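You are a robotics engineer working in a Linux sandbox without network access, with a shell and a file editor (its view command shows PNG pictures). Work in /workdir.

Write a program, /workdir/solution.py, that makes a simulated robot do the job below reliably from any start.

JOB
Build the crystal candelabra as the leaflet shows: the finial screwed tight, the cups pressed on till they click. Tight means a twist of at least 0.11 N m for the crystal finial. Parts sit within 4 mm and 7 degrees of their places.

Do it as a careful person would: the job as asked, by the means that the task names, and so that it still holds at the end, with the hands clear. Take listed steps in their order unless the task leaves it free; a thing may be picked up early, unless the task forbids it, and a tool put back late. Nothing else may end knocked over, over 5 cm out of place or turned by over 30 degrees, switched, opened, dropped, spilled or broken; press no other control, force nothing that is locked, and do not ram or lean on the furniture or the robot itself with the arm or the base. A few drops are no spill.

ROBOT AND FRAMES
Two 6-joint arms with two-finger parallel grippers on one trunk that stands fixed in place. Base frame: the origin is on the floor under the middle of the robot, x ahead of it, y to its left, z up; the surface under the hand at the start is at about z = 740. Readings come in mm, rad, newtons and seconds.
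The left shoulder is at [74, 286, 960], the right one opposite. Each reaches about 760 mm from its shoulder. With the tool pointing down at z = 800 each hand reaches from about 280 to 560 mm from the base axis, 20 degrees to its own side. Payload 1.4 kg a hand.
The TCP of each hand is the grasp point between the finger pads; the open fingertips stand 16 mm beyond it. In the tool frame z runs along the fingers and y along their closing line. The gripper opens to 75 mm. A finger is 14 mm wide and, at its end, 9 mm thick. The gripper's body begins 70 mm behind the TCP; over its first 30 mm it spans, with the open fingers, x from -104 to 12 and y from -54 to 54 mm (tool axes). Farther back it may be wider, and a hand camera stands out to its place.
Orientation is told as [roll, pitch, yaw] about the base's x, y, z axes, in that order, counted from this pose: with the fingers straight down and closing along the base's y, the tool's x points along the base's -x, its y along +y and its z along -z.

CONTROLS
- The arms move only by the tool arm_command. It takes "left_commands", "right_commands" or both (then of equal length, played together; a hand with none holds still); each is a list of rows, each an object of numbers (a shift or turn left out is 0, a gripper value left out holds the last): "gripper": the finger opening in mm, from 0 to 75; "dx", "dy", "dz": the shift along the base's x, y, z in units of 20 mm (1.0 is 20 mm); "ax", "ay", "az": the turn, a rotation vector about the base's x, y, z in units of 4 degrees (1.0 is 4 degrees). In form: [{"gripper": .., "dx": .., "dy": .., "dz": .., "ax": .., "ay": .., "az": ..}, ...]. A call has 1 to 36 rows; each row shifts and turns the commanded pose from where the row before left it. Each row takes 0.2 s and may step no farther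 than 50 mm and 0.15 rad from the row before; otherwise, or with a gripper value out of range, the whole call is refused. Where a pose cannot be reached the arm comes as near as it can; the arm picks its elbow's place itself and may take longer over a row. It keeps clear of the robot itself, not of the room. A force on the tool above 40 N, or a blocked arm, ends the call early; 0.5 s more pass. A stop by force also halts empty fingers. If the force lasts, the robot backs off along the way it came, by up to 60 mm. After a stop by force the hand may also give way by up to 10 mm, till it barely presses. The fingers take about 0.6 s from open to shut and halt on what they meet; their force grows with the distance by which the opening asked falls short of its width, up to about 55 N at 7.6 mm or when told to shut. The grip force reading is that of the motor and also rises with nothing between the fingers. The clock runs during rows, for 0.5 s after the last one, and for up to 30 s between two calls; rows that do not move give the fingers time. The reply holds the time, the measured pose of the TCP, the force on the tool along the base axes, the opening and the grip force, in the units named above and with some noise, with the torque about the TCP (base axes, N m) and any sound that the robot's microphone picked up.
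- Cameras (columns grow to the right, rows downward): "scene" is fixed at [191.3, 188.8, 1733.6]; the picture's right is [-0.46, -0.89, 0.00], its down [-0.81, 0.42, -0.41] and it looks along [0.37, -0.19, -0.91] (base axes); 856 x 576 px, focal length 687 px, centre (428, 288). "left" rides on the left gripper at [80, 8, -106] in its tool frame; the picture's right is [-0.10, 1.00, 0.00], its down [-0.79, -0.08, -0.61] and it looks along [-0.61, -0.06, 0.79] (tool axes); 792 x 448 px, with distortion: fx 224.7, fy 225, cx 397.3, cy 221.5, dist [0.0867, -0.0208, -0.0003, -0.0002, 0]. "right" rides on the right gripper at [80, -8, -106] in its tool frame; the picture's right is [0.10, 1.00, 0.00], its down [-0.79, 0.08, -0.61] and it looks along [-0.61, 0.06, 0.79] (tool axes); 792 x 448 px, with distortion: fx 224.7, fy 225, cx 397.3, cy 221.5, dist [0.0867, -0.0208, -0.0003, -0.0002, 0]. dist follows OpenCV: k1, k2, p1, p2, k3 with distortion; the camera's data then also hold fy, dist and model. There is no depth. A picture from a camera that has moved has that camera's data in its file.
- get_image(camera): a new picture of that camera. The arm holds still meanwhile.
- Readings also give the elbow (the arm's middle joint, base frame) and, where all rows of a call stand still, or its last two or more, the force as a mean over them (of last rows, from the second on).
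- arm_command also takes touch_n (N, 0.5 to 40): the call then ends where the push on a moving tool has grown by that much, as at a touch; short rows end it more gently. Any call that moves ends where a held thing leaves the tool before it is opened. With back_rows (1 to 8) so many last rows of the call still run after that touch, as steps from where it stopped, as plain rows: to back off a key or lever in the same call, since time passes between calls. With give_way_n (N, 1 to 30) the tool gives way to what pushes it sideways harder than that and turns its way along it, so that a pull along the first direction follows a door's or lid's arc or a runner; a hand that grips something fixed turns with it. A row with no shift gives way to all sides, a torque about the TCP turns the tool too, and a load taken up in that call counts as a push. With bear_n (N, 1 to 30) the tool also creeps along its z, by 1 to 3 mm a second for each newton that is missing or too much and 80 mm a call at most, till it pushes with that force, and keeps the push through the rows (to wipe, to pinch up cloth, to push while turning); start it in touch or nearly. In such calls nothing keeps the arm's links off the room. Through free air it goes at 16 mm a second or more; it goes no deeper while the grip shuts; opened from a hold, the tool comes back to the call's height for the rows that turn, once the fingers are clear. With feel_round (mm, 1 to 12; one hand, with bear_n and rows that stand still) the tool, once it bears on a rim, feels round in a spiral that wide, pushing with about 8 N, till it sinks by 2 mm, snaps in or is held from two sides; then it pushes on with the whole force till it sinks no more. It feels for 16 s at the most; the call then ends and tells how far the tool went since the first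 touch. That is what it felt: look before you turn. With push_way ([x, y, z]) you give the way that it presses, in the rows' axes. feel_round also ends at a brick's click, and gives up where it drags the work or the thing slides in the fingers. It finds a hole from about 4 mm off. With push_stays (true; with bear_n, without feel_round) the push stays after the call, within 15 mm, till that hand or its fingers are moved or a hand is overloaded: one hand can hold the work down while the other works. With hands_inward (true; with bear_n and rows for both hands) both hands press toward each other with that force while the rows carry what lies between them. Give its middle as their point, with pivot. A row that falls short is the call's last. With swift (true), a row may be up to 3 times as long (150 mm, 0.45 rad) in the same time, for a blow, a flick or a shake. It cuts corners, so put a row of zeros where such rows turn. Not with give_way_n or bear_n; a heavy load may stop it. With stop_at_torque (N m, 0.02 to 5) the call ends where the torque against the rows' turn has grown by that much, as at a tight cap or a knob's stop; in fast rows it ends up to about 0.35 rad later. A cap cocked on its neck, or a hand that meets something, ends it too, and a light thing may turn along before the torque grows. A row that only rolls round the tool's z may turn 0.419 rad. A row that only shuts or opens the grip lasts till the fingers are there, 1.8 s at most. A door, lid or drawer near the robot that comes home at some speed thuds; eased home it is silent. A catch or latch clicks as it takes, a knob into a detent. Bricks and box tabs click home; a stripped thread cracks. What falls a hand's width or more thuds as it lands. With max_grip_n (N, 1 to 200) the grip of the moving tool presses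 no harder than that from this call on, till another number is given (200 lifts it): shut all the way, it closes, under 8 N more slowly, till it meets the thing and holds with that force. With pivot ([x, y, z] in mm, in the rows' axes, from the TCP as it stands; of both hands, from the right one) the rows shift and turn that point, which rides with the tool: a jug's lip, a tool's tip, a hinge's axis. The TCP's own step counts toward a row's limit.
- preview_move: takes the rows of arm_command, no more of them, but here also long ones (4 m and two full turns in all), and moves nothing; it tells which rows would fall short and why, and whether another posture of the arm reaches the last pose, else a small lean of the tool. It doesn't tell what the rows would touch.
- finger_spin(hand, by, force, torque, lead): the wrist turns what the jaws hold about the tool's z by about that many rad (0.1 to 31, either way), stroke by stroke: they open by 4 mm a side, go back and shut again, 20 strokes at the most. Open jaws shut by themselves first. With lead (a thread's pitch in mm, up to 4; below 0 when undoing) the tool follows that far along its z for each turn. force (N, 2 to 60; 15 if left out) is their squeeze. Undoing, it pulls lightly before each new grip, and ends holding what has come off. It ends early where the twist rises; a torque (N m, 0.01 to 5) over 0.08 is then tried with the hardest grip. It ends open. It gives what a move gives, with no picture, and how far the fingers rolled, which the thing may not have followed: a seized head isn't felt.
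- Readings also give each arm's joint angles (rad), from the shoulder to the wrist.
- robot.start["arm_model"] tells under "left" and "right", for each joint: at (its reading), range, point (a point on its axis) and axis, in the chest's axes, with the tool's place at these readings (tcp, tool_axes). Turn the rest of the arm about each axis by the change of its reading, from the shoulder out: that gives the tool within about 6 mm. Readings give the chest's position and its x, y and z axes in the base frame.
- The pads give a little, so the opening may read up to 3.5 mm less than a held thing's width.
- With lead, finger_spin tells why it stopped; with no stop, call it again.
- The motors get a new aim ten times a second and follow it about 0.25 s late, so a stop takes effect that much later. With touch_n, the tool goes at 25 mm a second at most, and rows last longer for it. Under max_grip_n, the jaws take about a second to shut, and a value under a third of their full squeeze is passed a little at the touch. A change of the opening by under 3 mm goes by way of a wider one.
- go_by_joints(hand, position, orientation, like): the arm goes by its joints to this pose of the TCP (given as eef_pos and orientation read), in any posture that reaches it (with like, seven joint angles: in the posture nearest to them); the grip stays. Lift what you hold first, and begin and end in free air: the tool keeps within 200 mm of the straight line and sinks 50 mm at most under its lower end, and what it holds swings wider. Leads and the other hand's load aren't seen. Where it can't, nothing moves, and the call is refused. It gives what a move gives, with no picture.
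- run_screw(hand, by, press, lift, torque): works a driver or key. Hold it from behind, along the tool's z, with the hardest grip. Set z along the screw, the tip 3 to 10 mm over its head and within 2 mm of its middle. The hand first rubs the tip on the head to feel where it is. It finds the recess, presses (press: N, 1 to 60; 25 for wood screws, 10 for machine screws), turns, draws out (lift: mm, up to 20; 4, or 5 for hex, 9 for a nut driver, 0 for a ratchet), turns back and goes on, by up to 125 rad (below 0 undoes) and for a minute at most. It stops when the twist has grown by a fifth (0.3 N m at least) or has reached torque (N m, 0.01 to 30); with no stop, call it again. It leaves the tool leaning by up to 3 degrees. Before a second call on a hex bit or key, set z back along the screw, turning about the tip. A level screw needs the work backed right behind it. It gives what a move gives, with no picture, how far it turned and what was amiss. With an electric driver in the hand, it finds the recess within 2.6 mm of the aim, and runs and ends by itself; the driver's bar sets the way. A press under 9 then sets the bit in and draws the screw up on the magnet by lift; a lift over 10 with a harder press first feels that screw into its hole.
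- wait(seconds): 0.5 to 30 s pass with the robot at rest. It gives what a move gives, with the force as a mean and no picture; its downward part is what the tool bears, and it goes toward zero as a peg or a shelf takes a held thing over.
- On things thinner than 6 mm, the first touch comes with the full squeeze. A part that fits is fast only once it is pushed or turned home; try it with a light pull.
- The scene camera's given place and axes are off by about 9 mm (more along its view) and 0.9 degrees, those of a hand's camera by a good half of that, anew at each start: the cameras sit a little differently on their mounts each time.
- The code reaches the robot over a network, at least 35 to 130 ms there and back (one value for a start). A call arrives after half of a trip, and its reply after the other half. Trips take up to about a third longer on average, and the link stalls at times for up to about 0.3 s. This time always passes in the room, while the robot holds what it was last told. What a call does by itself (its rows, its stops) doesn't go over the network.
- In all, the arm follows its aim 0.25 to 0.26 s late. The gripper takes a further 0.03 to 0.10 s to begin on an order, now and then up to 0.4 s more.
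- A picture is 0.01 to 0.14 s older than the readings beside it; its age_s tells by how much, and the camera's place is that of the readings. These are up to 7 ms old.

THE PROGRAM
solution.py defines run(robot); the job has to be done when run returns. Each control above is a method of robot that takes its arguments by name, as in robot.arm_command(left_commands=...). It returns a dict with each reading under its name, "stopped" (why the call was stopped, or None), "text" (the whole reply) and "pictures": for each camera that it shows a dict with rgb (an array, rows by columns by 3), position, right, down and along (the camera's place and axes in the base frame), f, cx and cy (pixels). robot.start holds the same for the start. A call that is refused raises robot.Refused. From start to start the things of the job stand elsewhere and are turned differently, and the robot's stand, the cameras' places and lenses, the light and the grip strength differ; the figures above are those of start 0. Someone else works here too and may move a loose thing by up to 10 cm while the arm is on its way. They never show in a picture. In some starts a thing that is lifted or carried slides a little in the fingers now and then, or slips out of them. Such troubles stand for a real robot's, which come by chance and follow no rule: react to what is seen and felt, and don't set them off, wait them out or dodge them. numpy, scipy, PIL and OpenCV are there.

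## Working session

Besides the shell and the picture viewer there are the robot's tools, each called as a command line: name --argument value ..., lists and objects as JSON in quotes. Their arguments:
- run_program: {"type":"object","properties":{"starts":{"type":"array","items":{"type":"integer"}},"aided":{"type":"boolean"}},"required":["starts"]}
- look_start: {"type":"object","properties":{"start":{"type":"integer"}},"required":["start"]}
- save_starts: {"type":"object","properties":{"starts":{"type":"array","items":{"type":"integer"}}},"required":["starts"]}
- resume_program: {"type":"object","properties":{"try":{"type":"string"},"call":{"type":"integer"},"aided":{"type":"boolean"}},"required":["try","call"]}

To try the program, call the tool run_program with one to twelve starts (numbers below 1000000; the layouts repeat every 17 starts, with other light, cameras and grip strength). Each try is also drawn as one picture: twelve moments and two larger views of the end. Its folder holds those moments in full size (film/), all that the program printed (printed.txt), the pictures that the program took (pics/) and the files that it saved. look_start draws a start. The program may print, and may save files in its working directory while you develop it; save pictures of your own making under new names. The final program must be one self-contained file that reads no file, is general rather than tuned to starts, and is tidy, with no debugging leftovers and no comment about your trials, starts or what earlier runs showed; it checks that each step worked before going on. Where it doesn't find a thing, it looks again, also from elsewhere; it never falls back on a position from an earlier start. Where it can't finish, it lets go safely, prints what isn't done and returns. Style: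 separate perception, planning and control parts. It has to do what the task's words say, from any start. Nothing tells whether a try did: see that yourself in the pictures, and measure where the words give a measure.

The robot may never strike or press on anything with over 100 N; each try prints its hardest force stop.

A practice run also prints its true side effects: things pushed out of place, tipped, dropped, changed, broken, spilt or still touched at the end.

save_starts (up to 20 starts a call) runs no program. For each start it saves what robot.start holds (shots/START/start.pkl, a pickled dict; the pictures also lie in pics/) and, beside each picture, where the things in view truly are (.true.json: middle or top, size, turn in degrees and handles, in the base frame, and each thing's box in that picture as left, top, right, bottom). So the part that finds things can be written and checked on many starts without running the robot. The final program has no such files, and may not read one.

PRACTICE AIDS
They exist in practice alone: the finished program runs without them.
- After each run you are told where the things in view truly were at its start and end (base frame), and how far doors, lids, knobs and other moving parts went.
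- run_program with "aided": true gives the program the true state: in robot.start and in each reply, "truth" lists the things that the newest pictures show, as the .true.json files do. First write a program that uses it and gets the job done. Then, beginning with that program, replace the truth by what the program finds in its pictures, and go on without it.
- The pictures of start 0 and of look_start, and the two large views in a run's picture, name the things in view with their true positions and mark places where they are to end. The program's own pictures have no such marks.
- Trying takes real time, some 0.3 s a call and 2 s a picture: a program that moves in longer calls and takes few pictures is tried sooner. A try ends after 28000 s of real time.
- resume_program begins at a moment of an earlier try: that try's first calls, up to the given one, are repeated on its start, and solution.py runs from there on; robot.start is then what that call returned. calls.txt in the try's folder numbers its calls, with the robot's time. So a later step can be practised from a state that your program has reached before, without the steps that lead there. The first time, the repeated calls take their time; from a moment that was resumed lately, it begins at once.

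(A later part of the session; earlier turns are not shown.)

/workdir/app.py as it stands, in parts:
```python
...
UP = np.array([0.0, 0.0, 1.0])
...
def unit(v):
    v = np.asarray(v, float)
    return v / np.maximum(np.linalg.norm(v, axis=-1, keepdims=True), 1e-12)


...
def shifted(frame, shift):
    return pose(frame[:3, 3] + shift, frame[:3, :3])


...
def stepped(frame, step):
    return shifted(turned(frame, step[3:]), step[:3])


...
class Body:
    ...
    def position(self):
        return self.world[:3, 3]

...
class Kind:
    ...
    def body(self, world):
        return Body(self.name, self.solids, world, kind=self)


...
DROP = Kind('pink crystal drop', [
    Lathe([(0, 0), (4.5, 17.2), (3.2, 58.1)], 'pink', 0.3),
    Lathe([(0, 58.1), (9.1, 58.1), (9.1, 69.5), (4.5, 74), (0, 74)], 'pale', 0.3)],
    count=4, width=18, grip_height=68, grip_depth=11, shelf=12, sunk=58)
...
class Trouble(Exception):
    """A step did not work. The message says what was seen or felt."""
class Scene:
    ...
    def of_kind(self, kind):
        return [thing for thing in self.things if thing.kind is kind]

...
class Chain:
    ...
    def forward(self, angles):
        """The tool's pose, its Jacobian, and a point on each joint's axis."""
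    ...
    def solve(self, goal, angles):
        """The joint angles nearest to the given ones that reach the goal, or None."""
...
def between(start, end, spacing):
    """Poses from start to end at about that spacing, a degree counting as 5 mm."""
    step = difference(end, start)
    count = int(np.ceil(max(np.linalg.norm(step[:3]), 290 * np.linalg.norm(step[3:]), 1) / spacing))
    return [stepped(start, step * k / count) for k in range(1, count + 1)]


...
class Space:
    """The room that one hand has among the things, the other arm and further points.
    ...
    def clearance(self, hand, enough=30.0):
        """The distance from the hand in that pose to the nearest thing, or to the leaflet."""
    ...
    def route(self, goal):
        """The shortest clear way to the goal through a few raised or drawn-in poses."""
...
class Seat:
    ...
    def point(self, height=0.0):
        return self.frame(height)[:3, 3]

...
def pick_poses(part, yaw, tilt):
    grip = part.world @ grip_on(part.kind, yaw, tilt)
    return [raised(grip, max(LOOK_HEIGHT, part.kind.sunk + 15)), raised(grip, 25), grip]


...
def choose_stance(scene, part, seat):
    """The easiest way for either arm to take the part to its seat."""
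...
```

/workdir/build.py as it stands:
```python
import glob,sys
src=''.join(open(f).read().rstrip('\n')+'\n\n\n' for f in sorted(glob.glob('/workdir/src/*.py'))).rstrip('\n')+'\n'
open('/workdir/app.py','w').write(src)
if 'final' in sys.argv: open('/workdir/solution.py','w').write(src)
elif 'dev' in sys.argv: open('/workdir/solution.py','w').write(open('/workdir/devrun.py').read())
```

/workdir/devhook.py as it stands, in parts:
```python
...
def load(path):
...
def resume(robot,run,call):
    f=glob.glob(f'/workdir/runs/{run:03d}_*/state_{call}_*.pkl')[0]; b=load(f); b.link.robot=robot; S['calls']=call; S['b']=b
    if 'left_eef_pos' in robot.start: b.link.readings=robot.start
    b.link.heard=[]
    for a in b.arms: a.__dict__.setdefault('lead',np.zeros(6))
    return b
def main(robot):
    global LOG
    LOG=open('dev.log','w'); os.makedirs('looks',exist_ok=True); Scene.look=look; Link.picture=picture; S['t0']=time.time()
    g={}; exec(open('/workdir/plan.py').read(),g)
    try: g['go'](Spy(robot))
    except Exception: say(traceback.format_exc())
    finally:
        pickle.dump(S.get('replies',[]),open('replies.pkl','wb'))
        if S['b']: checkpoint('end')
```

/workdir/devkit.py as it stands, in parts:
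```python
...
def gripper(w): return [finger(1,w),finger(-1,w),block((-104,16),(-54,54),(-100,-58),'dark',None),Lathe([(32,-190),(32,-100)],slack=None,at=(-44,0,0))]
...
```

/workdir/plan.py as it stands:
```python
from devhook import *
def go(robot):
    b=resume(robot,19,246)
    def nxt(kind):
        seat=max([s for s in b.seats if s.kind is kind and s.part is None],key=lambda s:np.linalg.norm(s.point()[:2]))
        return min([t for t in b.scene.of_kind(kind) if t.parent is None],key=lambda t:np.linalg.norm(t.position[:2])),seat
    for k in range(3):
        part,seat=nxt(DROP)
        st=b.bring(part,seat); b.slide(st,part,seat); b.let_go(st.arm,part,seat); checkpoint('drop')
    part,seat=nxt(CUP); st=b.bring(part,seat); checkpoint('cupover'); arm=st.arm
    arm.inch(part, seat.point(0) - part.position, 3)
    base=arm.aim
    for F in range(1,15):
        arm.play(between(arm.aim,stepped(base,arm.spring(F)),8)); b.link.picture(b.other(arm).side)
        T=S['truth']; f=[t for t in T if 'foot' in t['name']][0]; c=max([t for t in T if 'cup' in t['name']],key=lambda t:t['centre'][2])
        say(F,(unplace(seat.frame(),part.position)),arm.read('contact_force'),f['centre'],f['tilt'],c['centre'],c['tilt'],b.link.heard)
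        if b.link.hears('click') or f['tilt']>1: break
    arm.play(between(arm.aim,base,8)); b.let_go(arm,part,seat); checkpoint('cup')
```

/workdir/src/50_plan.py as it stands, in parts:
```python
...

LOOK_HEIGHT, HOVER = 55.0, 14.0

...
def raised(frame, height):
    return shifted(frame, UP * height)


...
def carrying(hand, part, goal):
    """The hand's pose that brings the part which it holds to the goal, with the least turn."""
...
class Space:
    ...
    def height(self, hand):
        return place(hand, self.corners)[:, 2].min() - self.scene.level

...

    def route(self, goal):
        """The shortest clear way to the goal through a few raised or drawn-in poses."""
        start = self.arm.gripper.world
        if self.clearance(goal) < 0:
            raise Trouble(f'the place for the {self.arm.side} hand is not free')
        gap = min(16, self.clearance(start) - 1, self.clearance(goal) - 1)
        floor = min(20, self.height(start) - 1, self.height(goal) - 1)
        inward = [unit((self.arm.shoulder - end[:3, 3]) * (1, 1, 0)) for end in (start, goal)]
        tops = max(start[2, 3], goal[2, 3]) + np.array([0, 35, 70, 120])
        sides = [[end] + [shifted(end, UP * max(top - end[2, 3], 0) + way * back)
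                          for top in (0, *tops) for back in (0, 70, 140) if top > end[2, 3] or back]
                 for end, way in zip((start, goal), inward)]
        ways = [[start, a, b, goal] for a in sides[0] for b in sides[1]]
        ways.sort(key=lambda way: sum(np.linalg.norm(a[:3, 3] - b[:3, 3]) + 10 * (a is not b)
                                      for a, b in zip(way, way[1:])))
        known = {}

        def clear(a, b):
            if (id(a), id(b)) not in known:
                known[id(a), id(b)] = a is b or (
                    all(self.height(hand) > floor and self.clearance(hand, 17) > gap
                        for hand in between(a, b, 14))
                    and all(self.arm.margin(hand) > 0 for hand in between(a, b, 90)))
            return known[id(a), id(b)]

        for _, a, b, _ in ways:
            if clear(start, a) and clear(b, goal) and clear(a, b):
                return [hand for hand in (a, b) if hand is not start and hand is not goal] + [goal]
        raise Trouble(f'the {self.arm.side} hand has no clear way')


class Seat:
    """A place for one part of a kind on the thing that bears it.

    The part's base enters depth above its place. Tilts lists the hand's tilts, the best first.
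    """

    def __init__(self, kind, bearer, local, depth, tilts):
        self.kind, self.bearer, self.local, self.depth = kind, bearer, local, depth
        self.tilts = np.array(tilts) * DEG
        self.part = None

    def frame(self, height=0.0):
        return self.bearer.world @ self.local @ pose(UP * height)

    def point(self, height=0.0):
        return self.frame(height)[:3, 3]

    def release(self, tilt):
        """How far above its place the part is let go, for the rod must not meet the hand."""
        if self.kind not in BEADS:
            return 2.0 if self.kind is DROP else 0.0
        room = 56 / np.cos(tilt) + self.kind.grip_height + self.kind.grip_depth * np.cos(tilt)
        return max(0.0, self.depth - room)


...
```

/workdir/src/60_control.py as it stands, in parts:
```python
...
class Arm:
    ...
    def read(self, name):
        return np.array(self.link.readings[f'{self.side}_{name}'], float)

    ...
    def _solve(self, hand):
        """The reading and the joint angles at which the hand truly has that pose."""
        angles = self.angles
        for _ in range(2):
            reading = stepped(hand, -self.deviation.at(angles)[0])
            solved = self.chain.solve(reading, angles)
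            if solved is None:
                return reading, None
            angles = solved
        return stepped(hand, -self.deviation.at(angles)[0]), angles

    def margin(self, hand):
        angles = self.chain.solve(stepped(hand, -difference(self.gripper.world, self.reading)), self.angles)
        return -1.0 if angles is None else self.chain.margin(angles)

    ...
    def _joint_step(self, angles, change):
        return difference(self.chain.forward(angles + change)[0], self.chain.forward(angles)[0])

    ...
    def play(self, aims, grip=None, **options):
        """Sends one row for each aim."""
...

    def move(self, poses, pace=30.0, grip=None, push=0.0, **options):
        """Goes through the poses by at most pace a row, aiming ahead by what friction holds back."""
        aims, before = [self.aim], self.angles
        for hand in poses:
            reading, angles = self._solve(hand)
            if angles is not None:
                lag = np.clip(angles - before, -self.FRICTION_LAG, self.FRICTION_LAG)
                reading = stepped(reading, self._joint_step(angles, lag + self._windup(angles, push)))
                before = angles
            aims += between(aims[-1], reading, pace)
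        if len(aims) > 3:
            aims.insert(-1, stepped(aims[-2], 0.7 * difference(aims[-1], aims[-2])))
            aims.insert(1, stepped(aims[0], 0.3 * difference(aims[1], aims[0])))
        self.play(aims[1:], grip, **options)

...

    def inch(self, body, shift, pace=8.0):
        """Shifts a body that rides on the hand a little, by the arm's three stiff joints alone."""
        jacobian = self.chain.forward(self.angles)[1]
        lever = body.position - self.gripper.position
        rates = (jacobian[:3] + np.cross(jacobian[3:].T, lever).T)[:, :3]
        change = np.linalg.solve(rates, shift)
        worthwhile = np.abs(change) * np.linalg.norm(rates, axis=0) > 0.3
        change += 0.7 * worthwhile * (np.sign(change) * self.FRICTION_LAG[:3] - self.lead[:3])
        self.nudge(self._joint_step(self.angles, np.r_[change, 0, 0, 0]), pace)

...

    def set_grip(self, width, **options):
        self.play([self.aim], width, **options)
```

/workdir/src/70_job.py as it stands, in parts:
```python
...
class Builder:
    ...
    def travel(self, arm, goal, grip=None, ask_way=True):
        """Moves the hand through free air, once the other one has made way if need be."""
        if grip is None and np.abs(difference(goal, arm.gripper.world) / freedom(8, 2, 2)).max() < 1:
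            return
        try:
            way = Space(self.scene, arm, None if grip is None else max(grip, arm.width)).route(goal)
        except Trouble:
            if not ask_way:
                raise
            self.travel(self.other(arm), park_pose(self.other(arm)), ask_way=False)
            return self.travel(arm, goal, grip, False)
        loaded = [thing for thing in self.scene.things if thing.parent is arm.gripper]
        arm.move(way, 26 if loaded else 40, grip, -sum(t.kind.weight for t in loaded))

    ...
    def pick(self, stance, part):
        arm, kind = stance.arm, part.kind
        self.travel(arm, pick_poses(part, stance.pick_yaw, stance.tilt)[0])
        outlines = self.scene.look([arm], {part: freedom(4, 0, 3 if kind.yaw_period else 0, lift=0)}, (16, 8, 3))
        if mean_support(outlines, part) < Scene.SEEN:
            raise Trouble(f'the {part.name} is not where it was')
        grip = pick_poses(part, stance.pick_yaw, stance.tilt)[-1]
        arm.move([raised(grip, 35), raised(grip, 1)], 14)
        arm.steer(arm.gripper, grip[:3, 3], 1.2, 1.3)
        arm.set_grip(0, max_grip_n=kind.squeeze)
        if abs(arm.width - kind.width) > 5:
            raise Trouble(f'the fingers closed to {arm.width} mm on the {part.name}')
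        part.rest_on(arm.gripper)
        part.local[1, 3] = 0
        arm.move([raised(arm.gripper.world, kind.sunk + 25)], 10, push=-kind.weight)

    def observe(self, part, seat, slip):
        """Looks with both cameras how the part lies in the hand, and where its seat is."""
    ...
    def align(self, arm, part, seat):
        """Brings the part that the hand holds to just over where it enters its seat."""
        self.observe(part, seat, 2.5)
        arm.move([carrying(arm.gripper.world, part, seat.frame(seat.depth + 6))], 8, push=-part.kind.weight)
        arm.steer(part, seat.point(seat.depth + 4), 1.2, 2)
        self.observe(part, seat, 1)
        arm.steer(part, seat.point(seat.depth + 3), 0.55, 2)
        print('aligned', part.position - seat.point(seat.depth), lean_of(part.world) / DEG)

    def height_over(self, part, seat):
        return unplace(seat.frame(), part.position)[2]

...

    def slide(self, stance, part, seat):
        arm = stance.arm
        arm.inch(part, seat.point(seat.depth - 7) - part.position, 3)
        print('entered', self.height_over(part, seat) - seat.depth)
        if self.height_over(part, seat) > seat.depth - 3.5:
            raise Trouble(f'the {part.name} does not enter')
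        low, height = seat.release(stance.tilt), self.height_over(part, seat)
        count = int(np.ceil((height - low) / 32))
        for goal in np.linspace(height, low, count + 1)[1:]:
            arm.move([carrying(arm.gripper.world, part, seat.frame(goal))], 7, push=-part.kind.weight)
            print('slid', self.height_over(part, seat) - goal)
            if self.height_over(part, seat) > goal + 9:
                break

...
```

```bash
cd /workdir; cut -c1-200 runs/020_start0/dev.log | grep -v "^     crown" | head -70
```

```text
## pink crystal drop right [35. -1. 51.] 2.2
247 t519.4 r n11 d[  19.4 -215.8  -54.2   -1.4    4.8  -38.4] at[ 531.2 -204.2  905.2] lag[-0.5  0.1  0.1  0.5 -0.5  1.7] F[0.5, 0.3, 0.1] T[-0.02, 0.05, 0.0] w38.4 g0.1   
248 t521.6 l n7 d[ -95.6 -150.5    6.6   -2.1    2.4   32.3] at[350.7  -2.9 996.5] lag[-0.9  3.9  1.   0.3  0.1 -0.1] F[-0.3, -0.9, 1.4] T[0.01, 0.01, -0.01] w74.9 g0.1   
  LOOK 1 cpu0.6 r q0.66/979 d[ 3.3 -0.4  1.1  0.2  0.2 -0.3]
     pink crystal drop 0.76/44 moved[ 0.8 -0.4  0.   0.   0.   0. ] +-[0.4 0.2 0.  0.  0.  0. ] at[ 536.4 -207.8  758.7] lean0.0 err[1.6 1.7 0. ] true[534.0, -205.0, 797.0] tilt0 yaw-90.0
250 t524.7 r n8 d[ -2.7  -0.5 -73.1  -0.1  -0.    0.2] at[ 529.2 -203.1  834.1] lag[ 0.1  1.7  2.2  0.7 -0.7  1.7] F[0.1, 0.0, 0.8] T[-0.01, 0.05, -0.01] w38.4 g0.1   
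251 t525.7 r n2 d[ 5.8 -0.2 10.6  0.3 -1.5 -0.2] at[ 530.5 -203.8  836. ] lag[-4.4  1.2 -6.5  0.3  0.7  1.6] F[0.4, -0.1, -1.0] T[0.01, 0.01, 0.02] w38.4 g0.1   
252 t527.9 r n1 d[0. 0. 0. 0. 0. 0.] at[ 530.6 -204.1  836.1] lag[-4.3  0.9 -6.4  0.4  0.7  1.7] F[0.4, -0.6, -0.2] T[-0.01, 0.03, -0.04] w16.5 g32.8 {'max_grip_n': 40.0}  
253 t530.7 r n11 d[-5.   1.2 82.2  0.4  0.3  2. ] at[ 527.8 -203.5  917.8] lag[-2.1  0.3 -6.9  0.2  0.3  1.2] F[-0.7, -0.2, -1.2] T[0.01, -0.06, 0.01] w16.5 g32.6   
254 t534.3 r n14 d[  5.7 147.4  72.8   0.6  -0.1  50.4] at[535.  -56.8 990.2] lag[-0.6 -0.4 -7.3 -0.1  0.8  1.6] F[2.0, 0.9, 2.1] T[-0.04, 0.05, -0.02] w16.5 g32.7   
  LOOK 2 cpu1.6 l q0.72/967 d[-0.9 -1.2 -1.1  0.2 -0.  -0. ] r q0.76/728 d[ 0.6  0.4 -1.1 -0.2  0.1 -0. ]
     foot 0.57/59 0.83/30 moved[-1.4  1.9  0.  -0.1  0.2 -0. ] +-[0.2 0.3 0.  0.1 0.1 0. ] at[493.3  -7.3 746.7] lean0.2 [([494.0, -5.0, 838.0], -96.0, 0)]
     pink crystal drop 0.79/26 0.81/62 moved[ 0.4 -1.2  0.4 -0.1  0.1 -0. ] +-[0.3 0.4 0.3 0.5 0.4 0. ] at[537.3 -55.8 911. ] lean0.4 err[ 0.8 -0.4 -0.7] true[537.0, -53.0, 950.0] tilt0 yaw-38.0
257 t537.5 r n2 d[-3.5  3.1 -8.   0.3  0.1  1.7] at[531.  -55.  983.9] lag[-1.1 -1.7 -5.6 -0.2  0.7  1. ] F[2.8, 1.3, 0.6] T[-0.03, 0.03, -0.05] w16.5 g32.7   
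258 t538.4 r n1 d[ 4.4 -2.  -2.8 -0.   0.  -0.4] at[533.6 -55.5 984.5] lag[-2.9 -0.2 -2.2  0.   0.2  1.6] F[-4.0, -1.6, -1.8] T[-0.01, 0.0, -0.02] w16.5 g32.6   
259 t539.3 r n1 d[-4.4  1.3  2.2 -0.   0.1  0.3] at[532.3 -55.  983. ] lag[ 0.2 -1.  -5.9 -0.   0.3  1.3] F[5.6, 1.7, 0.9] T[-0.02, 0.01, 0.0] w16.5 g32.2   
  LOOK 3 cpu1.5 l q0.73/966 d[ 0.  -0.1 -0.1 -0.   0.  -0. ] r q0.74/730 d[ 0.2 -0.4 -0.7 -0.   0.1 -0. ]
     foot 0.59/59 0.76/24 moved[0.1 0.1 0.  0.  0.  0. ] +-[0.2 0.3 0.  0.1 0.1 0. ] at[493.4  -7.2 746.7] lean0.3 [([494.0, -5.0, 838.0], -96.0, 0)]
     pink crystal drop 0.77/26 0.79/61 moved[ 0.1  0.2 -0.1 -0.   0.  -0. ] +-[0.3 0.3 0.3 0.3 0.3 0. ] at[534.8 -53.9 903. ] lean0.4 err[ 1.1  0.2 -0.7] true[534.0, -52.0, 942.0] tilt0 yaw-36.0
## aligned [0.2 0.1 1.6] 0.41904372234040377
262 t542.8 r n4 d[  2.6   1.2 -11.4  -0.4   0.9   0. ] at[532.9 -54.1 976.3] lag[-1.7 -1.2 -1.2  0.2  0.   1.5] F[-2.1, -0.6, -1.1] T[-0.02, 0.03, -0.01] w16.5 g32.9   
## entered -5.057156586978152
263 t544.7 r n6 d[ -1.2  -1.9 -24.1   0.3  -1.3   1.5] at[531.4 -55.1 947.7] lag[-2.1 -0.4 -5.7 -0.1  0.7  1.1] F[1.4, 0.5, -0.1] T[-0.03, 0.01, -0.02] w16.5 g32.4   
## slid -2.9211865907535604
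264 t546.7 r n7 d[ -0.5   0.3 -34.3  -0.2   1.    1.2] at[532.2 -53.8 922.3] lag[-0.8  0.6  3.1  0.2 -0.4  1.4] F[-0.5, -0.9, 0.9] T[0.01, 0.01, -0.03] w16.5 g32.5   
## slid -2.6604077179813332
265 t547.8 r n1 d[0. 0. 0. 0. 0. 0.] at[531.9 -53.6 919.4] lag[-1.1  0.8  0.2  0.1 -0.2  1.3] F[-1.8, -0.6, 0.6] T[-0.01, 0.0, -0.02] w29.3 g0.1   
266 t549.6 r n6 d[-18.1 -24.   37.8   0.    0.2   1.3] at[514.8 -76.2 951.6] lag[-0.1  2.3 -5.4  0.   0.1  1.3] F[1.7, 0.1, 0.8] T[-0.02, -0.01, -0.01] w29.3 g0.1   
  LOOK 4 cpu1.0 l q0.73/964 d[ 0.1 -0.1  0.2  0.   0.  -0. ] r q0.73/716 d[ 0.4  0.2  1.1 -0.1  0.1 -0.1]
     foot 0.59/59 0.69/50 moved[ 0.1 -0.2  0.   0.   0.1 -0. ] +-[0.2 0.2 0.  0.1 0.1 0. ] at[493.6  -7.3 746.7] lean0.3 [([494.0, -5.0, 838.0], -96.0, 0)]
     pink crystal drop 0.78/26 0.77/52 moved[-0.6  1.2  0.7 -0.1  0.1 -0. ] +-[0.3 0.4 0.3 0.4 0.3 0. ] at[533.9 -52.8 844.3] lean0.5 err[ 1.2 -0.3 -0.3] true[533.0, -50.0, 883.0] tilt0 yaw-33.0
## checkpoint drop call 268 t 549.6 real 44
## pink crystal drop right [35.  5. 29.] 2.03
269 t554.7 r n9 d[  16.5 -183.3  -44.4   -1.    -1.1  -52.7] at[ 529.  -259.9  909.2] lag[-2.4  1.9 -3.3  0.6  0.3  2.1] F[2.7, 0.2, 0.7] T[0.01, 0.04, 0.03] w38.9 g0.0   
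270 t556.8 l n7 d[ 18.4 167.5  -7.1   2.1  -2.4 -36.6] at[371.7 160.9 990.8] lag[ 1.7  0.2  2.3  0.1 -0.4  0.2] F[-0.8, -0.1, -1.8] T[-0.01, -0.04, 0.02] w74.9 g0.2   
  LOOK 5 cpu0.8 r q0.70/882 d[ 1.3  1.3  0.7  0.3 -0.1  0.3]
     pink crystal drop 0.75/44 moved[ 1.4 -0.4  0.   0.   0.   0. ] +-[0.4 0.2 0.  0.  0.  0. ] at[ 537.3 -262.7  758.7] lean0.0 err[ 3.3 -0.2  0. ] true[534.0, -260.0, 797.0] tilt0 yaw-90.0
272 t560.4 r n9 d[ -1.6   0.6 -80.7  -0.2   1.1   0.3] at[ 530.7 -260.1  833.6] lag[ 0.9  1.1  1.7  0.3 -0.4  1.5] F[-0.3, 0.7, 0.1] T[-0.02, 0.0, 0.0] w38.9 g0.1   
273 t561.2 r n1 d[ 1.9 -1.   7.7  0.1 -1.  -0.1] at[ 530.4 -261.1  833.7] lag[-1.3  1.1 -5.9  0.3  0.4  1.6] F[-0.4, 0.2, 0.4] T[0.01, 0.0, -0.02] w38.9 g0.1   
274 t562.1 r n1 d[ 0.8 -0.1  2.2  0.  -0.3 -0. ] at[ 530.4 -261.9  835.6] lag[-2.1  0.4 -6.2  0.2  0.5  1.6] F[0.2, 0.5, -0.8] T[0.02, -0.02, 0.02] w38.9 g0.0   
275 t564.2 r n1 d[0. 0. 0. 0. 0. 0.] at[ 531.1 -261.9  837.2] lag[-1.4  0.4 -4.6  0.3  0.3  1.6] F[0.8, 0.8, -1.0] T[-0.01, -0.01, 0.0] w16.4 g32.9 {'max_grip_n': 40.0}  
276 t567.1 r n11 d[-1.9  0.  83.9  0.1 -0.   1.4] at[ 528.1 -261.8  917.7] lag[-2.6  0.4 -8.   0.3  0.6  1.2] F[0.0, -0.1, -0.8] T[-0.01, 0.01, 0.0] w16.4 g32.7   
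277 t571.6 r n18 d[-80.2 303.5  67.9   0.2   1.   23.1] at[450.   38.9 991.7] lag[-0.5 -2.4 -1.9  0.5  0.   1.6] F[-2.1, -1.4, -0.9] T[-0.02, 0.01, 0.01] w16.1 g32.5   
  LOOK 6 cpu1.6 l q0.72/750 d[-0.3  0.2  0.9  0.3  0.1 -0.1] r q0.76/767 d[ 0.1 -0.7 -0.8 -0.2 -0.1  0. ]
     foot 0.62/53 0.86/8 moved[-0.4 -0.2  0.   0.1 -0.1 -0. ] +-[0.3 0.3 0.  0.1 0.1 0. ] at[493.2  -7.6 746.7] lean0.3 [([494.0, -5.0, 838.0], -96.0, 0)]
     pink crystal drop 0.76/34 0.82/61 moved[ 0.1 -0.   0.1  0.1  0.4 -0. ] +-[0.4 0.3 0.3 0.4 0.5 0. ] at[452.2  37.6 910.8] lean1.2 err[-0.6 -0.5  0.1] true[454.0, 41.0, 949.0] tilt1 yaw-65.0
280 t574.8 r n2 d[-1.   0.5 -1.6  1.1 -1.5  1.7] at[450.2  40.4 985.2] lag[ 0.8 -1.4 -6.9 -0.2  0.7  1. ] F[3.5, 3.9, 0.6] T[-0.06, 0.05, 0.01] w16.1 g32.3   
281 t575.7 r n1 d[-0.3 -0.4  2.   0.1 -0.1 -0. ] at[450.   40.3 985.4] lag[ 0.8 -1.1 -8.6 -0.3  0.8  1.1] F[-0.2, -0.2, -1.1] T[0.04, 0.01, 0.0] w16.1 g32.7   
  LOOK 7 cpu1.1 l q0.72/745 d[-0.  -0.1  0.  -0.  -0.  -0. ] r q0.75/789 d[-0.3  0.  -0.5  0.  -0.   0. ]
     foot 0.61/53 0.86/6 moved[-0.1 -0.1  0.   0.   0.  -0. ] +-[0.3 0.3 0.  0.1 0.1 0. ] at[493.1  -7.6 746.7] lean0.3 [([494.0, -5.0, 838.0], -96.0, 0)]
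     pink crystal drop 0.80/33 0.80/61 moved[-0.3 -0.2  0.2  0.   0.1 -0. ] +-[0.3 0.3 0.2 0.3 0.3 0. ] at[452.6  39.6 904.3] lean0.5 err[-0.7 -0.8  0.6] true[454.0, 43.0, 942.0] tilt0 yaw-64.0
## aligned [-0.4  0.1  1.9] 0.5093753673413094
284 t578.9 r n5 d[  4.4   0.5 -11.3  -0.7   0.8  -0.3] at[452.3  41.6 981.1] lag[-1.2 -0.3 -1.7  0.3  0.   1.5] F[-1.9, -0.6, -0.3] T[-0.01, 0.03, 0.0] w16.1 g32.4   
## entered -2.4351019559204232
## Traceback (most recent call last):
  File "/workdir/devhook.py", line 97, in main
    try: g['go'](Spy(robot))
         ~~~~~~~^^^^^^^^^^^^
  File "<string>", line 9, in go
  File "/workdir/app.py", line 1608, in slide
    raise Trouble(f'the {part.name} does not enter')
app.Trouble: the pink crystal drop does not enter

## checkpoint end call 284 t 578.9 real 81
```

```bash
cd /workdir; cat > t10.py <<'E'
from devhook import *
b=load('runs/019_start0/state_246_drop.pkl'); arm=b.arms[1]
seat=max([s for s in b.seats if s.kind is DROP and s.part is None],key=lambda s:np.linalg.norm(s.point()[:2]))
part=min([t for t in b.scene.of_kind(DROP) if t.parent is None],key=lambda t:np.linalg.norm(t.position[:2]))
st=choose_stance(b.scene,part,seat); goal=pick_poses(part,st.pick_yaw,st.tilt)[0]
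sp=Space(b.scene,arm,38); way=[arm.gripper.world]+sp.route(goal)
for w in way: print(w[:3,3])
print(np.array([sp.clearance(h) for a,c in zip(way,way[1:]) for h in [a]+between(a,c,10)]))
E
export OMP_NUM_THREADS=1 OPENBLAS_NUM_THREADS=1; python3 t10.py
```

```text
[509.2  10.2 953.5]
[509.2  10.2 988.5]
[ 529.3 -207.2  953.5]
[ 529.3 -207.2  908.7]
[ 6.4 11.6 15.5 21.  26.6 26.6 21.5 16.9 12.8  9.1  7.6  9.4 12.3 20.7 29.5 30.  30.  30.  30.  30.  30.  30.  30.  30.  30.  30.  30.  30.  30.  30.  30.  30.  30.  30.  30. ]
```

```bash
cd /workdir; python3 - <<'E'
p='src/50_plan.py'; s=open(p).read()
old=s[s.index("    def route(self, goal):"):s.index("class Seat:")]
new='''    def route(self, goal):
        """The shortest clear way to the goal through a few raised or drawn-in poses.

        The room that it leaves may be as small as that at either end, but grows away from them.
        """
        ends = (self.arm.gripper.world, goal)
        if self.clearance(goal) < 0:
            raise Trouble(f'the place for the {self.arm.side} hand is not free')
        tops = max(end[2, 3] for end in ends) + np.array([0, 35, 70, 120])
        sides = []
        for end in ends:
            inward = unit((self.arm.shoulder - end[:3, 3]) * (1, 1, 0))
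            sides.append([end] + [shifted(end, UP * max(top - end[2, 3], 0) + inward * back)
                                  for top in (0, *tops) for back in (0, 70, 140) if top > end[2, 3] or back])
        ways = sorted(([ends[0], a, b, goal] for a in sides[0] for b in sides[1]), key=lambda way: sum(
            np.linalg.norm(a[:3, 3] - b[:3, 3]) + 10 * (a is not b) for a, b in zip(way, way[1:])))
        room_at_ends = np.array([(self.clearance(end), self.height(end)) for end in ends]) - 2
        places, shortfalls = np.array([end[:3, 3] for end in ends]), {}

        def shortfall(a, b):
            """By how much the leg from a to b lacks room at the worst; infinite if much."""
            if (id(a), id(b)) not in shortfalls:
                worst = 0.0
                for hand in [] if a is b else between(a, b, 14):
                    away = np.linalg.norm(places - hand[:3, 3], axis=1)
                    needed = np.minimum((room_at_ends + 0.2 * away[:, None]).min(axis=0), 24)
                    worst = max(worst, needed[0] - self.clearance(hand, 24), needed[1] - self.height(hand))
                    if worst > 10:
                        break
                reached = worst < 10 and all(self.arm.margin(hand) > 0 for hand in between(a, b, 90))
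                shortfalls[id(a), id(b)] = worst if reached else np.inf
            return shortfalls[id(a), id(b)]

        for allowed in (0.5, 5, 10):
            for start, a, b, _ in ways:
                if all(shortfall(*leg) < allowed for leg in ((start, a), (b, goal), (a, b))):
                    return [hand for hand in (a, b) if hand is not start and hand is not goal] + [goal]
        raise Trouble(f'the {self.arm.side} hand has no clear way')


'''
s=s.replace(old,new); open(p,'w').write(s)
p='src/60_control.py'; s=open(p).read()
s=s.replace('''    def move(self, poses, pace=30.0, grip=None, push=0.0, **options):''','''    def move(self, poses, pace=30.0, grip=None, push=0.0, corners=False, **options):''')
s=s.replace('''            aims += between(aims[-1], reading, pace)
''','''            aims += aims[-1:] * (corners and len(aims) > 1) + between(aims[-1], reading, pace)
''')
open(p,'w').write(s)
p='src/70_job.py'; s=open(p).read()
s=s.replace("-sum(t.kind.weight for t in loaded))","-sum(t.kind.weight for t in loaded), corners=True)")
s=s.replace('''        arm.inch(part, seat.point(seat.depth - 7) - part.position, 3)
        print('entered', self.height_over(part, seat) - seat.depth)
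        if self.height_over(part, seat) > seat.depth - 3.5:
            raise Trouble(f'the {part.name} does not enter')
''','''        self.enter(arm, part, seat)
''')
s=s.replace('''    def slide(self''','''    def enter(self, arm, part, seat):
        """Lowers the part gently into the mouth of its seat."""
        arm.inch(part, seat.point(seat.depth - 7) - part.position, 3)
        for _ in range(3):
            print('entered', self.height_over(part, seat) - seat.depth)
            if self.height_over(part, seat) < seat.depth - 3.5:
                return
            arm.inch(part, -4 * UP, 3)
        raise Trouble(f'the {part.name} does not enter')

    def slide(self''')
open(p,'w').write(s)
E
python3 build.py dev; export OMP_NUM_THREADS=1 OPENBLAS_NUM_THREADS=1; time python3 t10.py
python3 - <<'E'
s=open('/workdir/plan.py').read()
s=s.replace("resume(robot,19,246)","resume(robot,20,268)").replace("range(3)","range(2)")
open('/workdir/plan.py','w').write(s)
E
```

```text
[509.2  10.2 953.5]
[ 509.2   10.2 1023.5]
[ 529.3 -207.2  953.5]
[ 529.3 -207.2  908.7]
[ 6.4 12.2 17.  23.4 29.7 30.  30.  30.  30.  30.  30.  30.  27.2 25.7 23.6 22.3 24.8 30.  30.  30.  30.  30.  30.  30.  30.  30.  30.  30.  30.  30.  30.  30.  30.  30.  30.  30.  30.  30. ]
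real	0m2.585s
user	0m2.433s
sys	0m0.119s
```

resume_program --try "020_start0" --call 22 --aided true

```text
start 0: the program ran to its end; ended at 47 s after 6 calls; force stops 0; side effects: cand rack is still touched; picture: runs/021_start0/film.png
truly, at the start (base frame, mm): candelabra foot middle [495.0, -5.0, 838.0], turned -90.0 degrees; crystal ball bead middle [390.0, 295.0, 765.0], turned -90.0 degrees; rhinestone spacer middle [390.0, 220.0, 754.0], turned -90.0 degrees; pink barrel bead middle [390.0, 150.0, 770.0], turned -90.0 degrees; candelabra crown middle [540.0, 230.0, 770.0], turned -45.0 degrees; pink crystal drop middle [535.0, -150.0, 797.0], turned -90.0 degrees; white taper candle middle [610.0, -150.0, 811.0], turned -90.0 degrees; pink crystal drop middle [535.0, -205.0, 797.0], turned -90.0 degrees; white taper candle middle [610.0, -205.0, 811.0], turned -90.0 degrees; pink crystal drop middle [535.0, -260.0, 797.0], turned -90.0 degrees; white taper candle middle [610.0, -260.0, 811.0], turned -90.0 degrees; pink crystal drop middle [535.0, -315.0, 797.0], turned -90.0 degrees; white taper candle middle [610.0, -315.0, 811.0], turned -90.0 degrees; crystal finial middle [383.0, -230.0, 767.0], turned 180.0 degrees; candle cup middle [455.0, -150.0, 764.0], turned 180.0 degrees; candle cup middle [455.0, -205.0, 764.0], turned 180.0 degrees
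truly, at the end (base frame, mm): candelabra foot middle [495.0, -5.0, 838.0], turned -90.0 degrees; crystal ball bead middle [495.0, -5.0, 799.0], turned -110.0 degrees; rhinestone spacer middle [390.0, 220.0, 754.0], turned -90.0 degrees; pink barrel bead middle [390.0, 150.0, 770.0], turned -90.0 degrees; candelabra crown middle [540.0, 230.0, 770.0], turned -45.0 degrees; pink crystal drop middle [557.0, -146.0, 797.0], turned -77.0 degrees; white taper candle middle [630.0, -129.0, 811.0], turned -77.0 degrees; pink crystal drop middle [569.0, -199.0, 797.0], turned -77.0 degrees; white taper candle middle [642.0, -183.0, 811.0], turned -77.0 degrees; pink crystal drop middle [584.0, -254.0, 797.0], turned -77.0 degrees; white taper candle middle [653.0, -237.0, 811.0], turned -78.0 degrees; pink crystal drop middle [591.0, -308.0, 797.0], turned -78.0 degrees; white taper candle middle [665.0, -290.0, 811.0], turned -84.0 degrees; crystal finial middle [383.0, -230.0, 767.0], turned 180.0 degrees; candle cup middle [455.0, -150.0, 764.0], turned 180.0 degrees; candle cup middle [455.0, -205.0, 764.0], turned 180.0 degrees
pink crystal drop right [35.  5. 41.] 2.19
Traceback (most recent call last):
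  File "/workdir/devhook.py", line 97, in main
    try: g['go'](Spy(robot))
         ~~~~~~~^^^^^^^^^^^^
  File "<string>", line 9, in go
  File "/workdir/app.py", line 1607, in bring
    self.pick(stance, part)
    ~~~~~~~~~^^^^^^^^^^^^^^
  File "/workdir/app.py", line 1567, in pick
    arm.steer(arm.gripper, grip[:3, 3], 1.2, 1.3)
    ~~~~~~~~~^^^^^^^^^^^^^^^^^^^^^^^^^^^^^^^^^^^^
  File "/workdir/app.py", line 1489, in steer
    raise Trouble(f'the {self.side} hand does not get to its place')
app.Trouble: the right hand does not get to its place

checkpoint end call 274 t 47.0 real 17
```

resume_program --try "020_start0" --call 268 --aided true

```text
start 0: the program ran to its end; ended at 680 s after 92 calls; force stops 0; side effects: cand cup0 is still touched; picture: runs/022_start0/film.png
truly, at the start (base frame, mm): candelabra foot middle [495.0, -5.0, 838.0], turned -90.0 degrees; crystal ball bead middle [390.0, 295.0, 765.0], turned -90.0 degrees; rhinestone spacer middle [390.0, 220.0, 754.0], turned -90.0 degrees; pink barrel bead middle [390.0, 150.0, 770.0], turned -90.0 degrees; candelabra crown middle [540.0, 230.0, 770.0], turned -45.0 degrees; pink crystal drop middle [535.0, -150.0, 797.0], turned -90.0 degrees; white taper candle middle [610.0, -150.0, 811.0], turned -90.0 degrees; pink crystal drop middle [535.0, -205.0, 797.0], turned -90.0 degrees; white taper candle middle [610.0, -205.0, 811.0], turned -90.0 degrees; pink crystal drop middle [535.0, -260.0, 797.0], turned -90.0 degrees; white taper candle middle [610.0, -260.0, 811.0], turned -90.0 degrees; pink crystal drop middle [535.0, -315.0, 797.0], turned -90.0 degrees; white taper candle middle [610.0, -315.0, 811.0], turned -90.0 degrees; crystal finial middle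 [383.0, -230.0, 767.0], turned 180.0 degrees; candle cup middle [455.0, -150.0, 764.0], turned 180.0 degrees; candle cup middle [455.0, -205.0, 764.0], turned 180.0 degrees
truly, at the end (base frame, mm): candelabra foot middle [494.0, -5.0, 838.0], turned -96.0 degrees; crystal ball bead middle [494.0, -5.0, 799.0], turned -117.0 degrees; rhinestone spacer middle [494.0, -5.0, 822.0], turned -87.0 degrees; pink barrel bead middle [494.0, -5.0, 851.0], turned -126.0 degrees; candelabra crown middle [494.0, -4.0, 894.0], turned -95.0 degrees; pink crystal drop middle [541.0, 36.0, 883.0], turned -130.0 degrees; white taper candle middle [609.0, -150.0, 811.0], turned -90.0 degrees; pink crystal drop middle [534.0, -49.0, 883.0], turned -33.0 degrees; white taper candle middle [609.0, -205.0, 811.0], turned -90.0 degrees; pink crystal drop middle [454.0, 44.0, 883.0], turned -61.0 degrees; white taper candle middle [609.0, -260.0, 811.0], turned -90.0 degrees; pink crystal drop middle [446.0, -43.0, 883.0], turned -74.0 degrees; white taper candle middle [610.0, -315.0, 811.0], turned -90.0 degrees; crystal finial middle [494.0, -5.0, 936.0], turned 149.0 degrees; candle cup middle [578.0, -14.0, 923.0], turned 130.0 degrees; candle cup middle [455.0, -205.0, 764.0], turned 180.0 degrees
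pink crystal drop right [35.  5. 29.] 2.03
aligned [-0.8  0.6  2.6] 0.8086148454990968
entered -3.403357343176829
entered -8.845638210447078
slid -3.3772311945937155
slid -1.6045285409956804
checkpoint drop call 301 t 596.6 real 52
pink crystal drop right [35. 22. 33.] 1.77
aligned [ 0.1 -0.4  2.6] 0.46764329065255933
entered -7.192128885427685
slid -1.6488012191039658
slid -1.8788946968396956
checkpoint drop call 329 t 636.8 real 100
candle cup right [40. 68. 17.] 3.11
Traceback (most recent call last):
  File "/workdir/devhook.py", line 97, in main
    try: g['go'](Spy(robot))
         ~~~~~~~^^^^^^^^^^^^
  File "<string>", line 10, in go
  File "/workdir/app.py", line 1609, in bring
    self.align(arm, part, seat)
    ~~~~~~~~~~^^^^^^^^^^^^^^^^^
  File "/workdir/app.py", line 1591, in align
    arm.steer(part, seat.point(seat.depth + 3), 0.55, 2)
    ~~~~~~~~~^^^^^^^^^^^^^^^^^^^^^^^^^^^^^^^^^^^^^^^^^^^
  File "/workdir/app.py", line 1489, in steer
    raise Trouble(f'the {self.side} hand does not get to its place')
app.Trouble: the right hand does not get to its place

checkpoint end call 360 t 679.9 real 151
```

```bash
cd /workdir; cut -c1-200 runs/022_start0/dev.log | grep -v "^     foot" | sed -n '/candle cup right/,$p' | head -50; ls runs/022_start0/looks | tail -3
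```

```text
## candle cup right [40. 68. 17.] 3.11
330 t642.1 r n11 d[  33.8  -84.5 -136.6    3.1   -2.5   29.1] at[ 455.  -151.2  821.7] lag[ 0.4  0.2  1.1 -0.1  0.2  1.4] F[0.1, -0.5, 0.9] T[0.01, 0.03, -0.03] w48.6 g0.1   
331 t643.8 l n5 d[106.1  24.3   0.1   0.3   0.9  11.2] at[489.1 103.  990.4] lag[ 1.4  0.3  3.3  0.3 -0.4 -0.5] F[-2.6, 1.0, -1.4] T[-0.02, -0.03, 0.01] w74.9 g0.0   
  LOOK 9 cpu0.5 r q0.66/888 d[-1.3 -0.7 -0.7 -0.1  0.1 -0.2]
     candle cup 0.74/99 moved[0.3 0.6 0.  0.  0.  0. ] +-[0.2 0.2 0.  0.  0.  0. ] at[ 455.8 -152.7  746.7] lean0.0 err[ 1.5 -0.3  0. ] true[455.0, -150.0, 764.0] tilt0 yaw180.0
333 t646.6 r n7 d[ -0.5   0.6 -54.6   0.    0.    0.1] at[ 454.5 -150.8  765.5] lag[ 0.4 -0.  -0.4 -0.   0.1  1.4] F[1.3, 0.8, -0.7] T[-0.05, 0.02, -0.02] w48.6 g0.0   
334 t647.6 r n2 d[ 3.2  3.   8.6  0.3 -1.2  0.3] at[ 453.9 -148.8  768.1] lag[-3.4 -1.  -6.5 -0.1  0.8  1.4] F[1.2, -0.7, -0.8] T[-0.04, 0.05, 0.03] w48.6 g0.0   
335 t648.6 r n2 d[ 6.8 -2.1  3.7  0.2 -0.8 -0.5] at[ 458.7 -149.8  771. ] lag[-5.4  0.1 -7.3 -0.2  1.   1.6] F[-0.4, 0.6, 0.2] T[0.0, -0.02, 0.02] w48.6 g0.0   
336 t649.5 r n1 d[-6.2 -1.2 -3.9 -0.2  0.9  0. ] at[ 456.  -150.2  769.5] lag[-1.9  0.9 -4.9 -0.   0.4  1.5] F[1.0, -0.2, -0.3] T[-0.01, 0.02, -0.02] w48.6 g0.0   
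337 t651.7 r n1 d[0. 0. 0. 0. 0. 0.] at[ 455.3 -150.5  769. ] lag[-2.6  0.6 -5.4 -0.1  0.5  1.6] F[-0.5, 0.3, 0.3] T[0.01, -0.01, 0.05] w28.1 g33.2 {'max_grip_n': 40.0}  
338 t653.3 r n5 d[-0.5  0.9 24.3 -0.   0.1  1.6] at[ 452.7 -151.   789.9] lag[-4.7 -0.9 -8.8 -0.3  1.   1.4] F[-0.1, 0.8, -1.8] T[-0.02, -0.06, 0.0] w28.1 g32.4   
339 t660.0 r n25 d[121.  138.5 149.5  -0.2  -1.  -53. ] at[574.  -11.  937.1] lag[ -4.4   0.6 -11.1  -0.3   1.2   1.8] F[2.1, 2.4, 0.4] T[-0.02, 0.05, -0.01] w28.1 g32.4   
  LOOK 10 cpu1.5 l q0.73/823 d[ 0.2 -1.   1.   0.  -0.   0. ] r q0.69/857 d[-0.1 -0.5  0.2  0.  -0.   0.2]
     candle cup 0.78/12 0.76/102 moved[-0.2 -0.1  0.4  0.1  0.2  0. ] +-[0.4 0.3 0.1 0.4 0.4 0. ] at[574.4 -13.1 911.1] lean1.0 err[ 0.5  0.5 -0.6] true[575.0, -11.0, 929.0] tilt1 yaw129.0
     crown 0.73/309 0.77/392 moved[-0.2  0.  -0.4  0.2 -0.3 -0.1] +-[0.1 0.1 0.1 0.1 0.1 0.1] at[493.4  -7.2 871.4] lean0.2 err[ 0.3 -0.7  0.4] true[494.0, -4.0, 894.0] tilt0 yaw-95.0
342 t663.0 r n2 d[  0.7  -1.5 -11.3  -0.3  -0.2   1.7] at[576.4 -12.4 930.4] lag[-2.7  0.7 -6.4  0.1  0.3  1.2] F[2.4, 1.3, 0.4] T[0.0, 0.01, -0.01] w28.1 g32.4   
343 t664.0 r n1 d[ 2.8  1.3  7.2  0.5 -0.9 -0. ] at[577.4 -10.3 935.4] lag[-4.5  1.4 -8.6 -0.1  0.6  1.6] F[5.9, 2.3, 0.2] T[-0.02, 0.07, 0.06] w28.1 g33.3   
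344 t664.8 r n1 d[-1.6 -2.8 -5.1 -0.4  0.7 -0.2] at[576.8 -13.9 931.1] lag[-3.5  0.6 -7.7 -0.   0.5  1.6] F[5.2, 2.4, 0.9] T[-0.01, 0.05, 0.01] w28.1 g33.1   
345 t665.9 r n2 d[ 0.9  5.3  6.3  0.5 -0.8  0.4] at[578.2 -10.5 938.1] lag[-3.  -1.3 -7.  -0.1  0.7  1.3] F[-1.4, -0.8, -0.2] T[0.02, -0.02, -0.02] w28.1 g32.9   
346 t666.9 r n2 d[ -1.3  -5.3 -14.2  -0.9   1.5  -0.4] at[577.7 -13.  931.1] lag[-2.2  1.5  0.2  0.5 -0.2  1.7] F[3.1, 2.2, 1.2] T[-0.01, 0.05, -0.01] w28.1 g33.4   
347 t668.0 r n2 d[ 0.3  4.4 12.7  0.8 -1.3  0.4] at[577.5 -10.9 934.2] lag[-2.7 -0.9 -9.3 -0.   0.7  1.4] F[5.2, 3.3, 0.3] T[-0.05, 0.09, -0.03] w28.1 g32.8   
348 t668.8 r n1 d[ 0.1 -4.3 -2.6 -0.2  0.4 -0.4] at[576.5 -13.4 933.4] lag[-3.9  0.9 -7.5  0.   0.7  1.6] F[-3.0, -2.1, -1.6] T[0.0, -0.04, -0.01] w28.1 g33.0   
349 t669.6 r n1 d[ 1.1  4.6 -3.2  0.  -0.   0.3] at[577.1 -10.7 934.7] lag[-4.4 -1.1 -3.   0.2  0.4  1.4] F[-3.0, -1.7, -0.7] T[0.01, -0.01, 0.0] w28.1 g32.3   
350 t670.5 r n1 d[ 0.2 -4.4  3.1  0.  -0.1 -0.4] at[578.1 -12.7 935. ] lag[-3.6  1.3 -5.9  0.   0.4  1.6] F[-1.5, -1.3, -1.0] T[0.02, 0.0, 0.0] w28.1 g33.0   
  LOOK 11 cpu1.0 l q0.73/821 d[ 0.   0.1  0.  -0.  -0.   0. ] r q0.68/833 d[-0.4  0.6  0.2  0.1 -0.1  0.2]
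     candle cup 0.67/11 0.75/101 moved[ 0.1  0.1  0.   0.   0.1 -0. ] +-[0.4 0.3 0.1 0.3 0.3 0. ] at[578.6 -13.9 909.2] lean0.7 err[ 0.4  0.7 -0.5] true[579.0, -12.0, 927.0] tilt1 yaw130.0
     crown 0.73/308 0.70/395 moved[-0.   0.1 -0.3 -0.1 -0.1 -0. ] +-[0.1 0.1 0.1 0.1 0.1 0.1] at[493.3  -7.4 871.1] lean0.1 err[ 0.2 -0.6  0.2] true[494.0, -4.0, 894.0] tilt0 yaw-95.0
353 t673.0 r n2 d[-1.  -0.5 -8.3 -0.5  0.8  0. ] at[577.3 -13.4 930.3] lag[-3.4  1.1 -2.3  0.3  0.   1.7] F[-1.0, -0.3, -0.1] T[0.0, 0.03, 0.03] w28.1 g32.7   
354 t674.1 r n2 d[ 2.2  1.6 12.4  0.8 -1.3  0. ] at[577.7 -13.6 933.9] lag[ -5.2  -0.7 -11.1  -0.2   1.1   1.7] F[1.2, 0.5, 0.0] T[0.0, 0.0, -0.02] w28.1 g32.9   
355 t675.0 r n1 d[-1.4  3.  -5.3 -0.2  0.4  0.3] at[578.7 -10.6 937.4] lag[-2.9 -0.7 -2.3  0.2  0.2  1.4] F[2.9, 1.4, 0.7] T[0.01, 0.03, 0.0] w28.1 g32.8   
356 t676.0 r n2 d[ -1.6  -5.5 -10.   -0.7   1.2  -0.4] at[577.7 -13.3 929.7] lag[-2.3  2.1 -0.   0.5 -0.3  1.7] F[0.6, 0.4, 0.5] T[0.02, 0.0, 0.02] w28.1 g32.5   
357 t677.1 r n2 d[-1.2  3.1  9.6  0.5 -0.8  0.3] at[576.  -10.8 930.6] lag[-2.7  1.6 -8.8  0.1  0.6  1.7] F[6.3, 3.3, 1.4] T[-0.03, 0.03, 0.04] w28.1 g33.1   
358 t678.0 r n1 d[ 4.5 -3.1  5.6  0.4 -0.7 -0.5] at[578.  -14.4 933.4] lag[ -5.2   1.1 -11.6  -0.2   1.1   1.7] F[-0.2, 0.4, -0.8] T[-0.04, -0.01, 0.03] w28.1 g33.0   
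359 t678.8 r n1 d[-1.8  4.  -6.2 -0.3  0.5  0.4] at[577.5 -12.1 933.3] lag[-3.9 -0.6 -5.4  0.2  0.4  1.5] F[-0.8, -0.4, -0.5] T[-0.03, 0.04, 0.03] w28.1 g32.8   
360 t679.9 r n1 d[ 0.  -4.3  1.6 -0.   0.1 -0.4] at[577.6 -15.2 931.8] lag[-3.8  0.6 -8.5  0.   0.5  1.7] F[6.1, 3.6, 0.7] T[0.0, 0.05, -0.06] w28.1 g32.6   
## Traceback (most recent call last):
  File "/workdir/devhook.py", line 97, in main
    try: g['go'](Spy(robot))
         ~~~~~~~^^^^^^^^^^^^
  File "<string>", line 10, in go
  File "/workdir/app.py", line 1609, in bring
    self.align(arm, part, seat)
    ~~~~~~~~~~^^^^^^^^^^^^^^^^^
  File "/workdir/app.py", line 1591, in align
    arm.steer(part, seat.point(seat.depth + 3), 0.55, 2)
    ~~~~~~~~~^^^^^^^^^^^^^^^^^^^^^^^^^^^^^^^^^^^^^^^^^^^
  File "/workdir/app.py", line 1489, in steer
    raise Trouble(f'the {self.side} hand does not get to its place')
app.Trouble: the right hand does not get to its place

011.jpg
011.pics
011.pkl
```

```bash
cd /workdir; python3 - <<'E'
p='src/60_control.py'; s=open(p).read()
old=s[s.index("    def inch(self"):s.index("    def set_grip")]
new='''    def _stiff_rates(self, body):
        """How a body that rides on the hand shifts with each of the arm's three stiff joints."""
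        jacobian = self.chain.forward(self.angles)[1]
        return (jacobian[:3] + np.cross(jacobian[3:].T, body.position - self.gripper.position).T)[:, :3]

    def inch(self, body, shift, pace=8.0, boldness=0.6):
        """Shifts such a body a little, taking up that share of the joints' play on the way."""
        rates = self._stiff_rates(body)
        change = np.linalg.solve(rates, shift)
        worthwhile = np.abs(change) * np.linalg.norm(rates, axis=0) > 0.3
        change += boldness * worthwhile * (np.sign(change) * self.FRICTION_LAG[:3] - self.lead[:3])
        goal = stepped(self.aim, self._joint_step(self.angles, np.r_[change, 0, 0, 0]))
        self.play(between(self.aim, goal, pace) + [goal])

    def steer(self, body, goal, sideways, upwards=1.5):
        """Lets such a body glide down until it is that near the goal, working against friction.

        A joint that has overshot takes up less of its play the next time.
        """
        origin = self.aim[:3, 3] + goal - body.position
        boldness, ways = np.full(3, 0.6), np.zeros(3)
        for _ in range(16):
            error = goal - body.position
            if np.linalg.norm(error[:2]) < sideways and abs(error[2]) < upwards:
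                return
            if np.linalg.norm(self.aim[:3, 3] + error - origin) > 22:
                break
            shift = np.r_[error[:2], max(error[2], -3) if abs(error[2]) > upwards else min(error[2], 0)]
            way = np.sign(np.linalg.solve(self._stiff_rates(body), shift))
            boldness[way * ways < 0] *= 0.6
            self.inch(body, shift, boldness=boldness)
            ways = way
        if np.linalg.norm((goal - body.position) / (sideways, sideways, upwards)) > 2.5:
            raise Trouble(f'the {self.side} hand does not get to its place')

'''
s=s.replace(old,new); open(p,'w').write(s)
p='src/70_job.py'; s=open(p).read()
s=s.replace("arm.move([raised(grip, 35), raised(grip, 1)], 14)","arm.move([raised(grip, 35), raised(grip, 6)], 14)")
old=s[s.index("        arm.move([carrying(arm.gripper.world, part, seat.frame(seat.depth + 6))]"):s.index("        print('aligned'")]
new='''        arm.move([carrying(arm.gripper.world, part, seat.frame(seat.depth + 13))], 8, push=-part.kind.weight)
        arm.steer(part, seat.point(seat.depth + 7), 2, 2.5)
        self.observe(part, seat, 1)
        arm.steer(part, seat.point(seat.depth + 2.5), 0.6, 1.5)
'''
s=s.replace(old,new)
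open(p,'w').write(s)
p='src/50_plan.py'; s=open(p).read()
s=s.replace("LOOK_HEIGHT, HOVER = 55.0, 14.0","LOOK_HEIGHT, HOVER = 55.0, 20.0")
open(p,'w').write(s)
s=open('/workdir/plan.py').read()
s=s.replace("resume(robot,20,268)","resume(robot,22,329)").replace("range(2)","range(0)")
open('/workdir/plan.py','w').write(s)
E
python3 build.py dev
```

```text
(no output)
```

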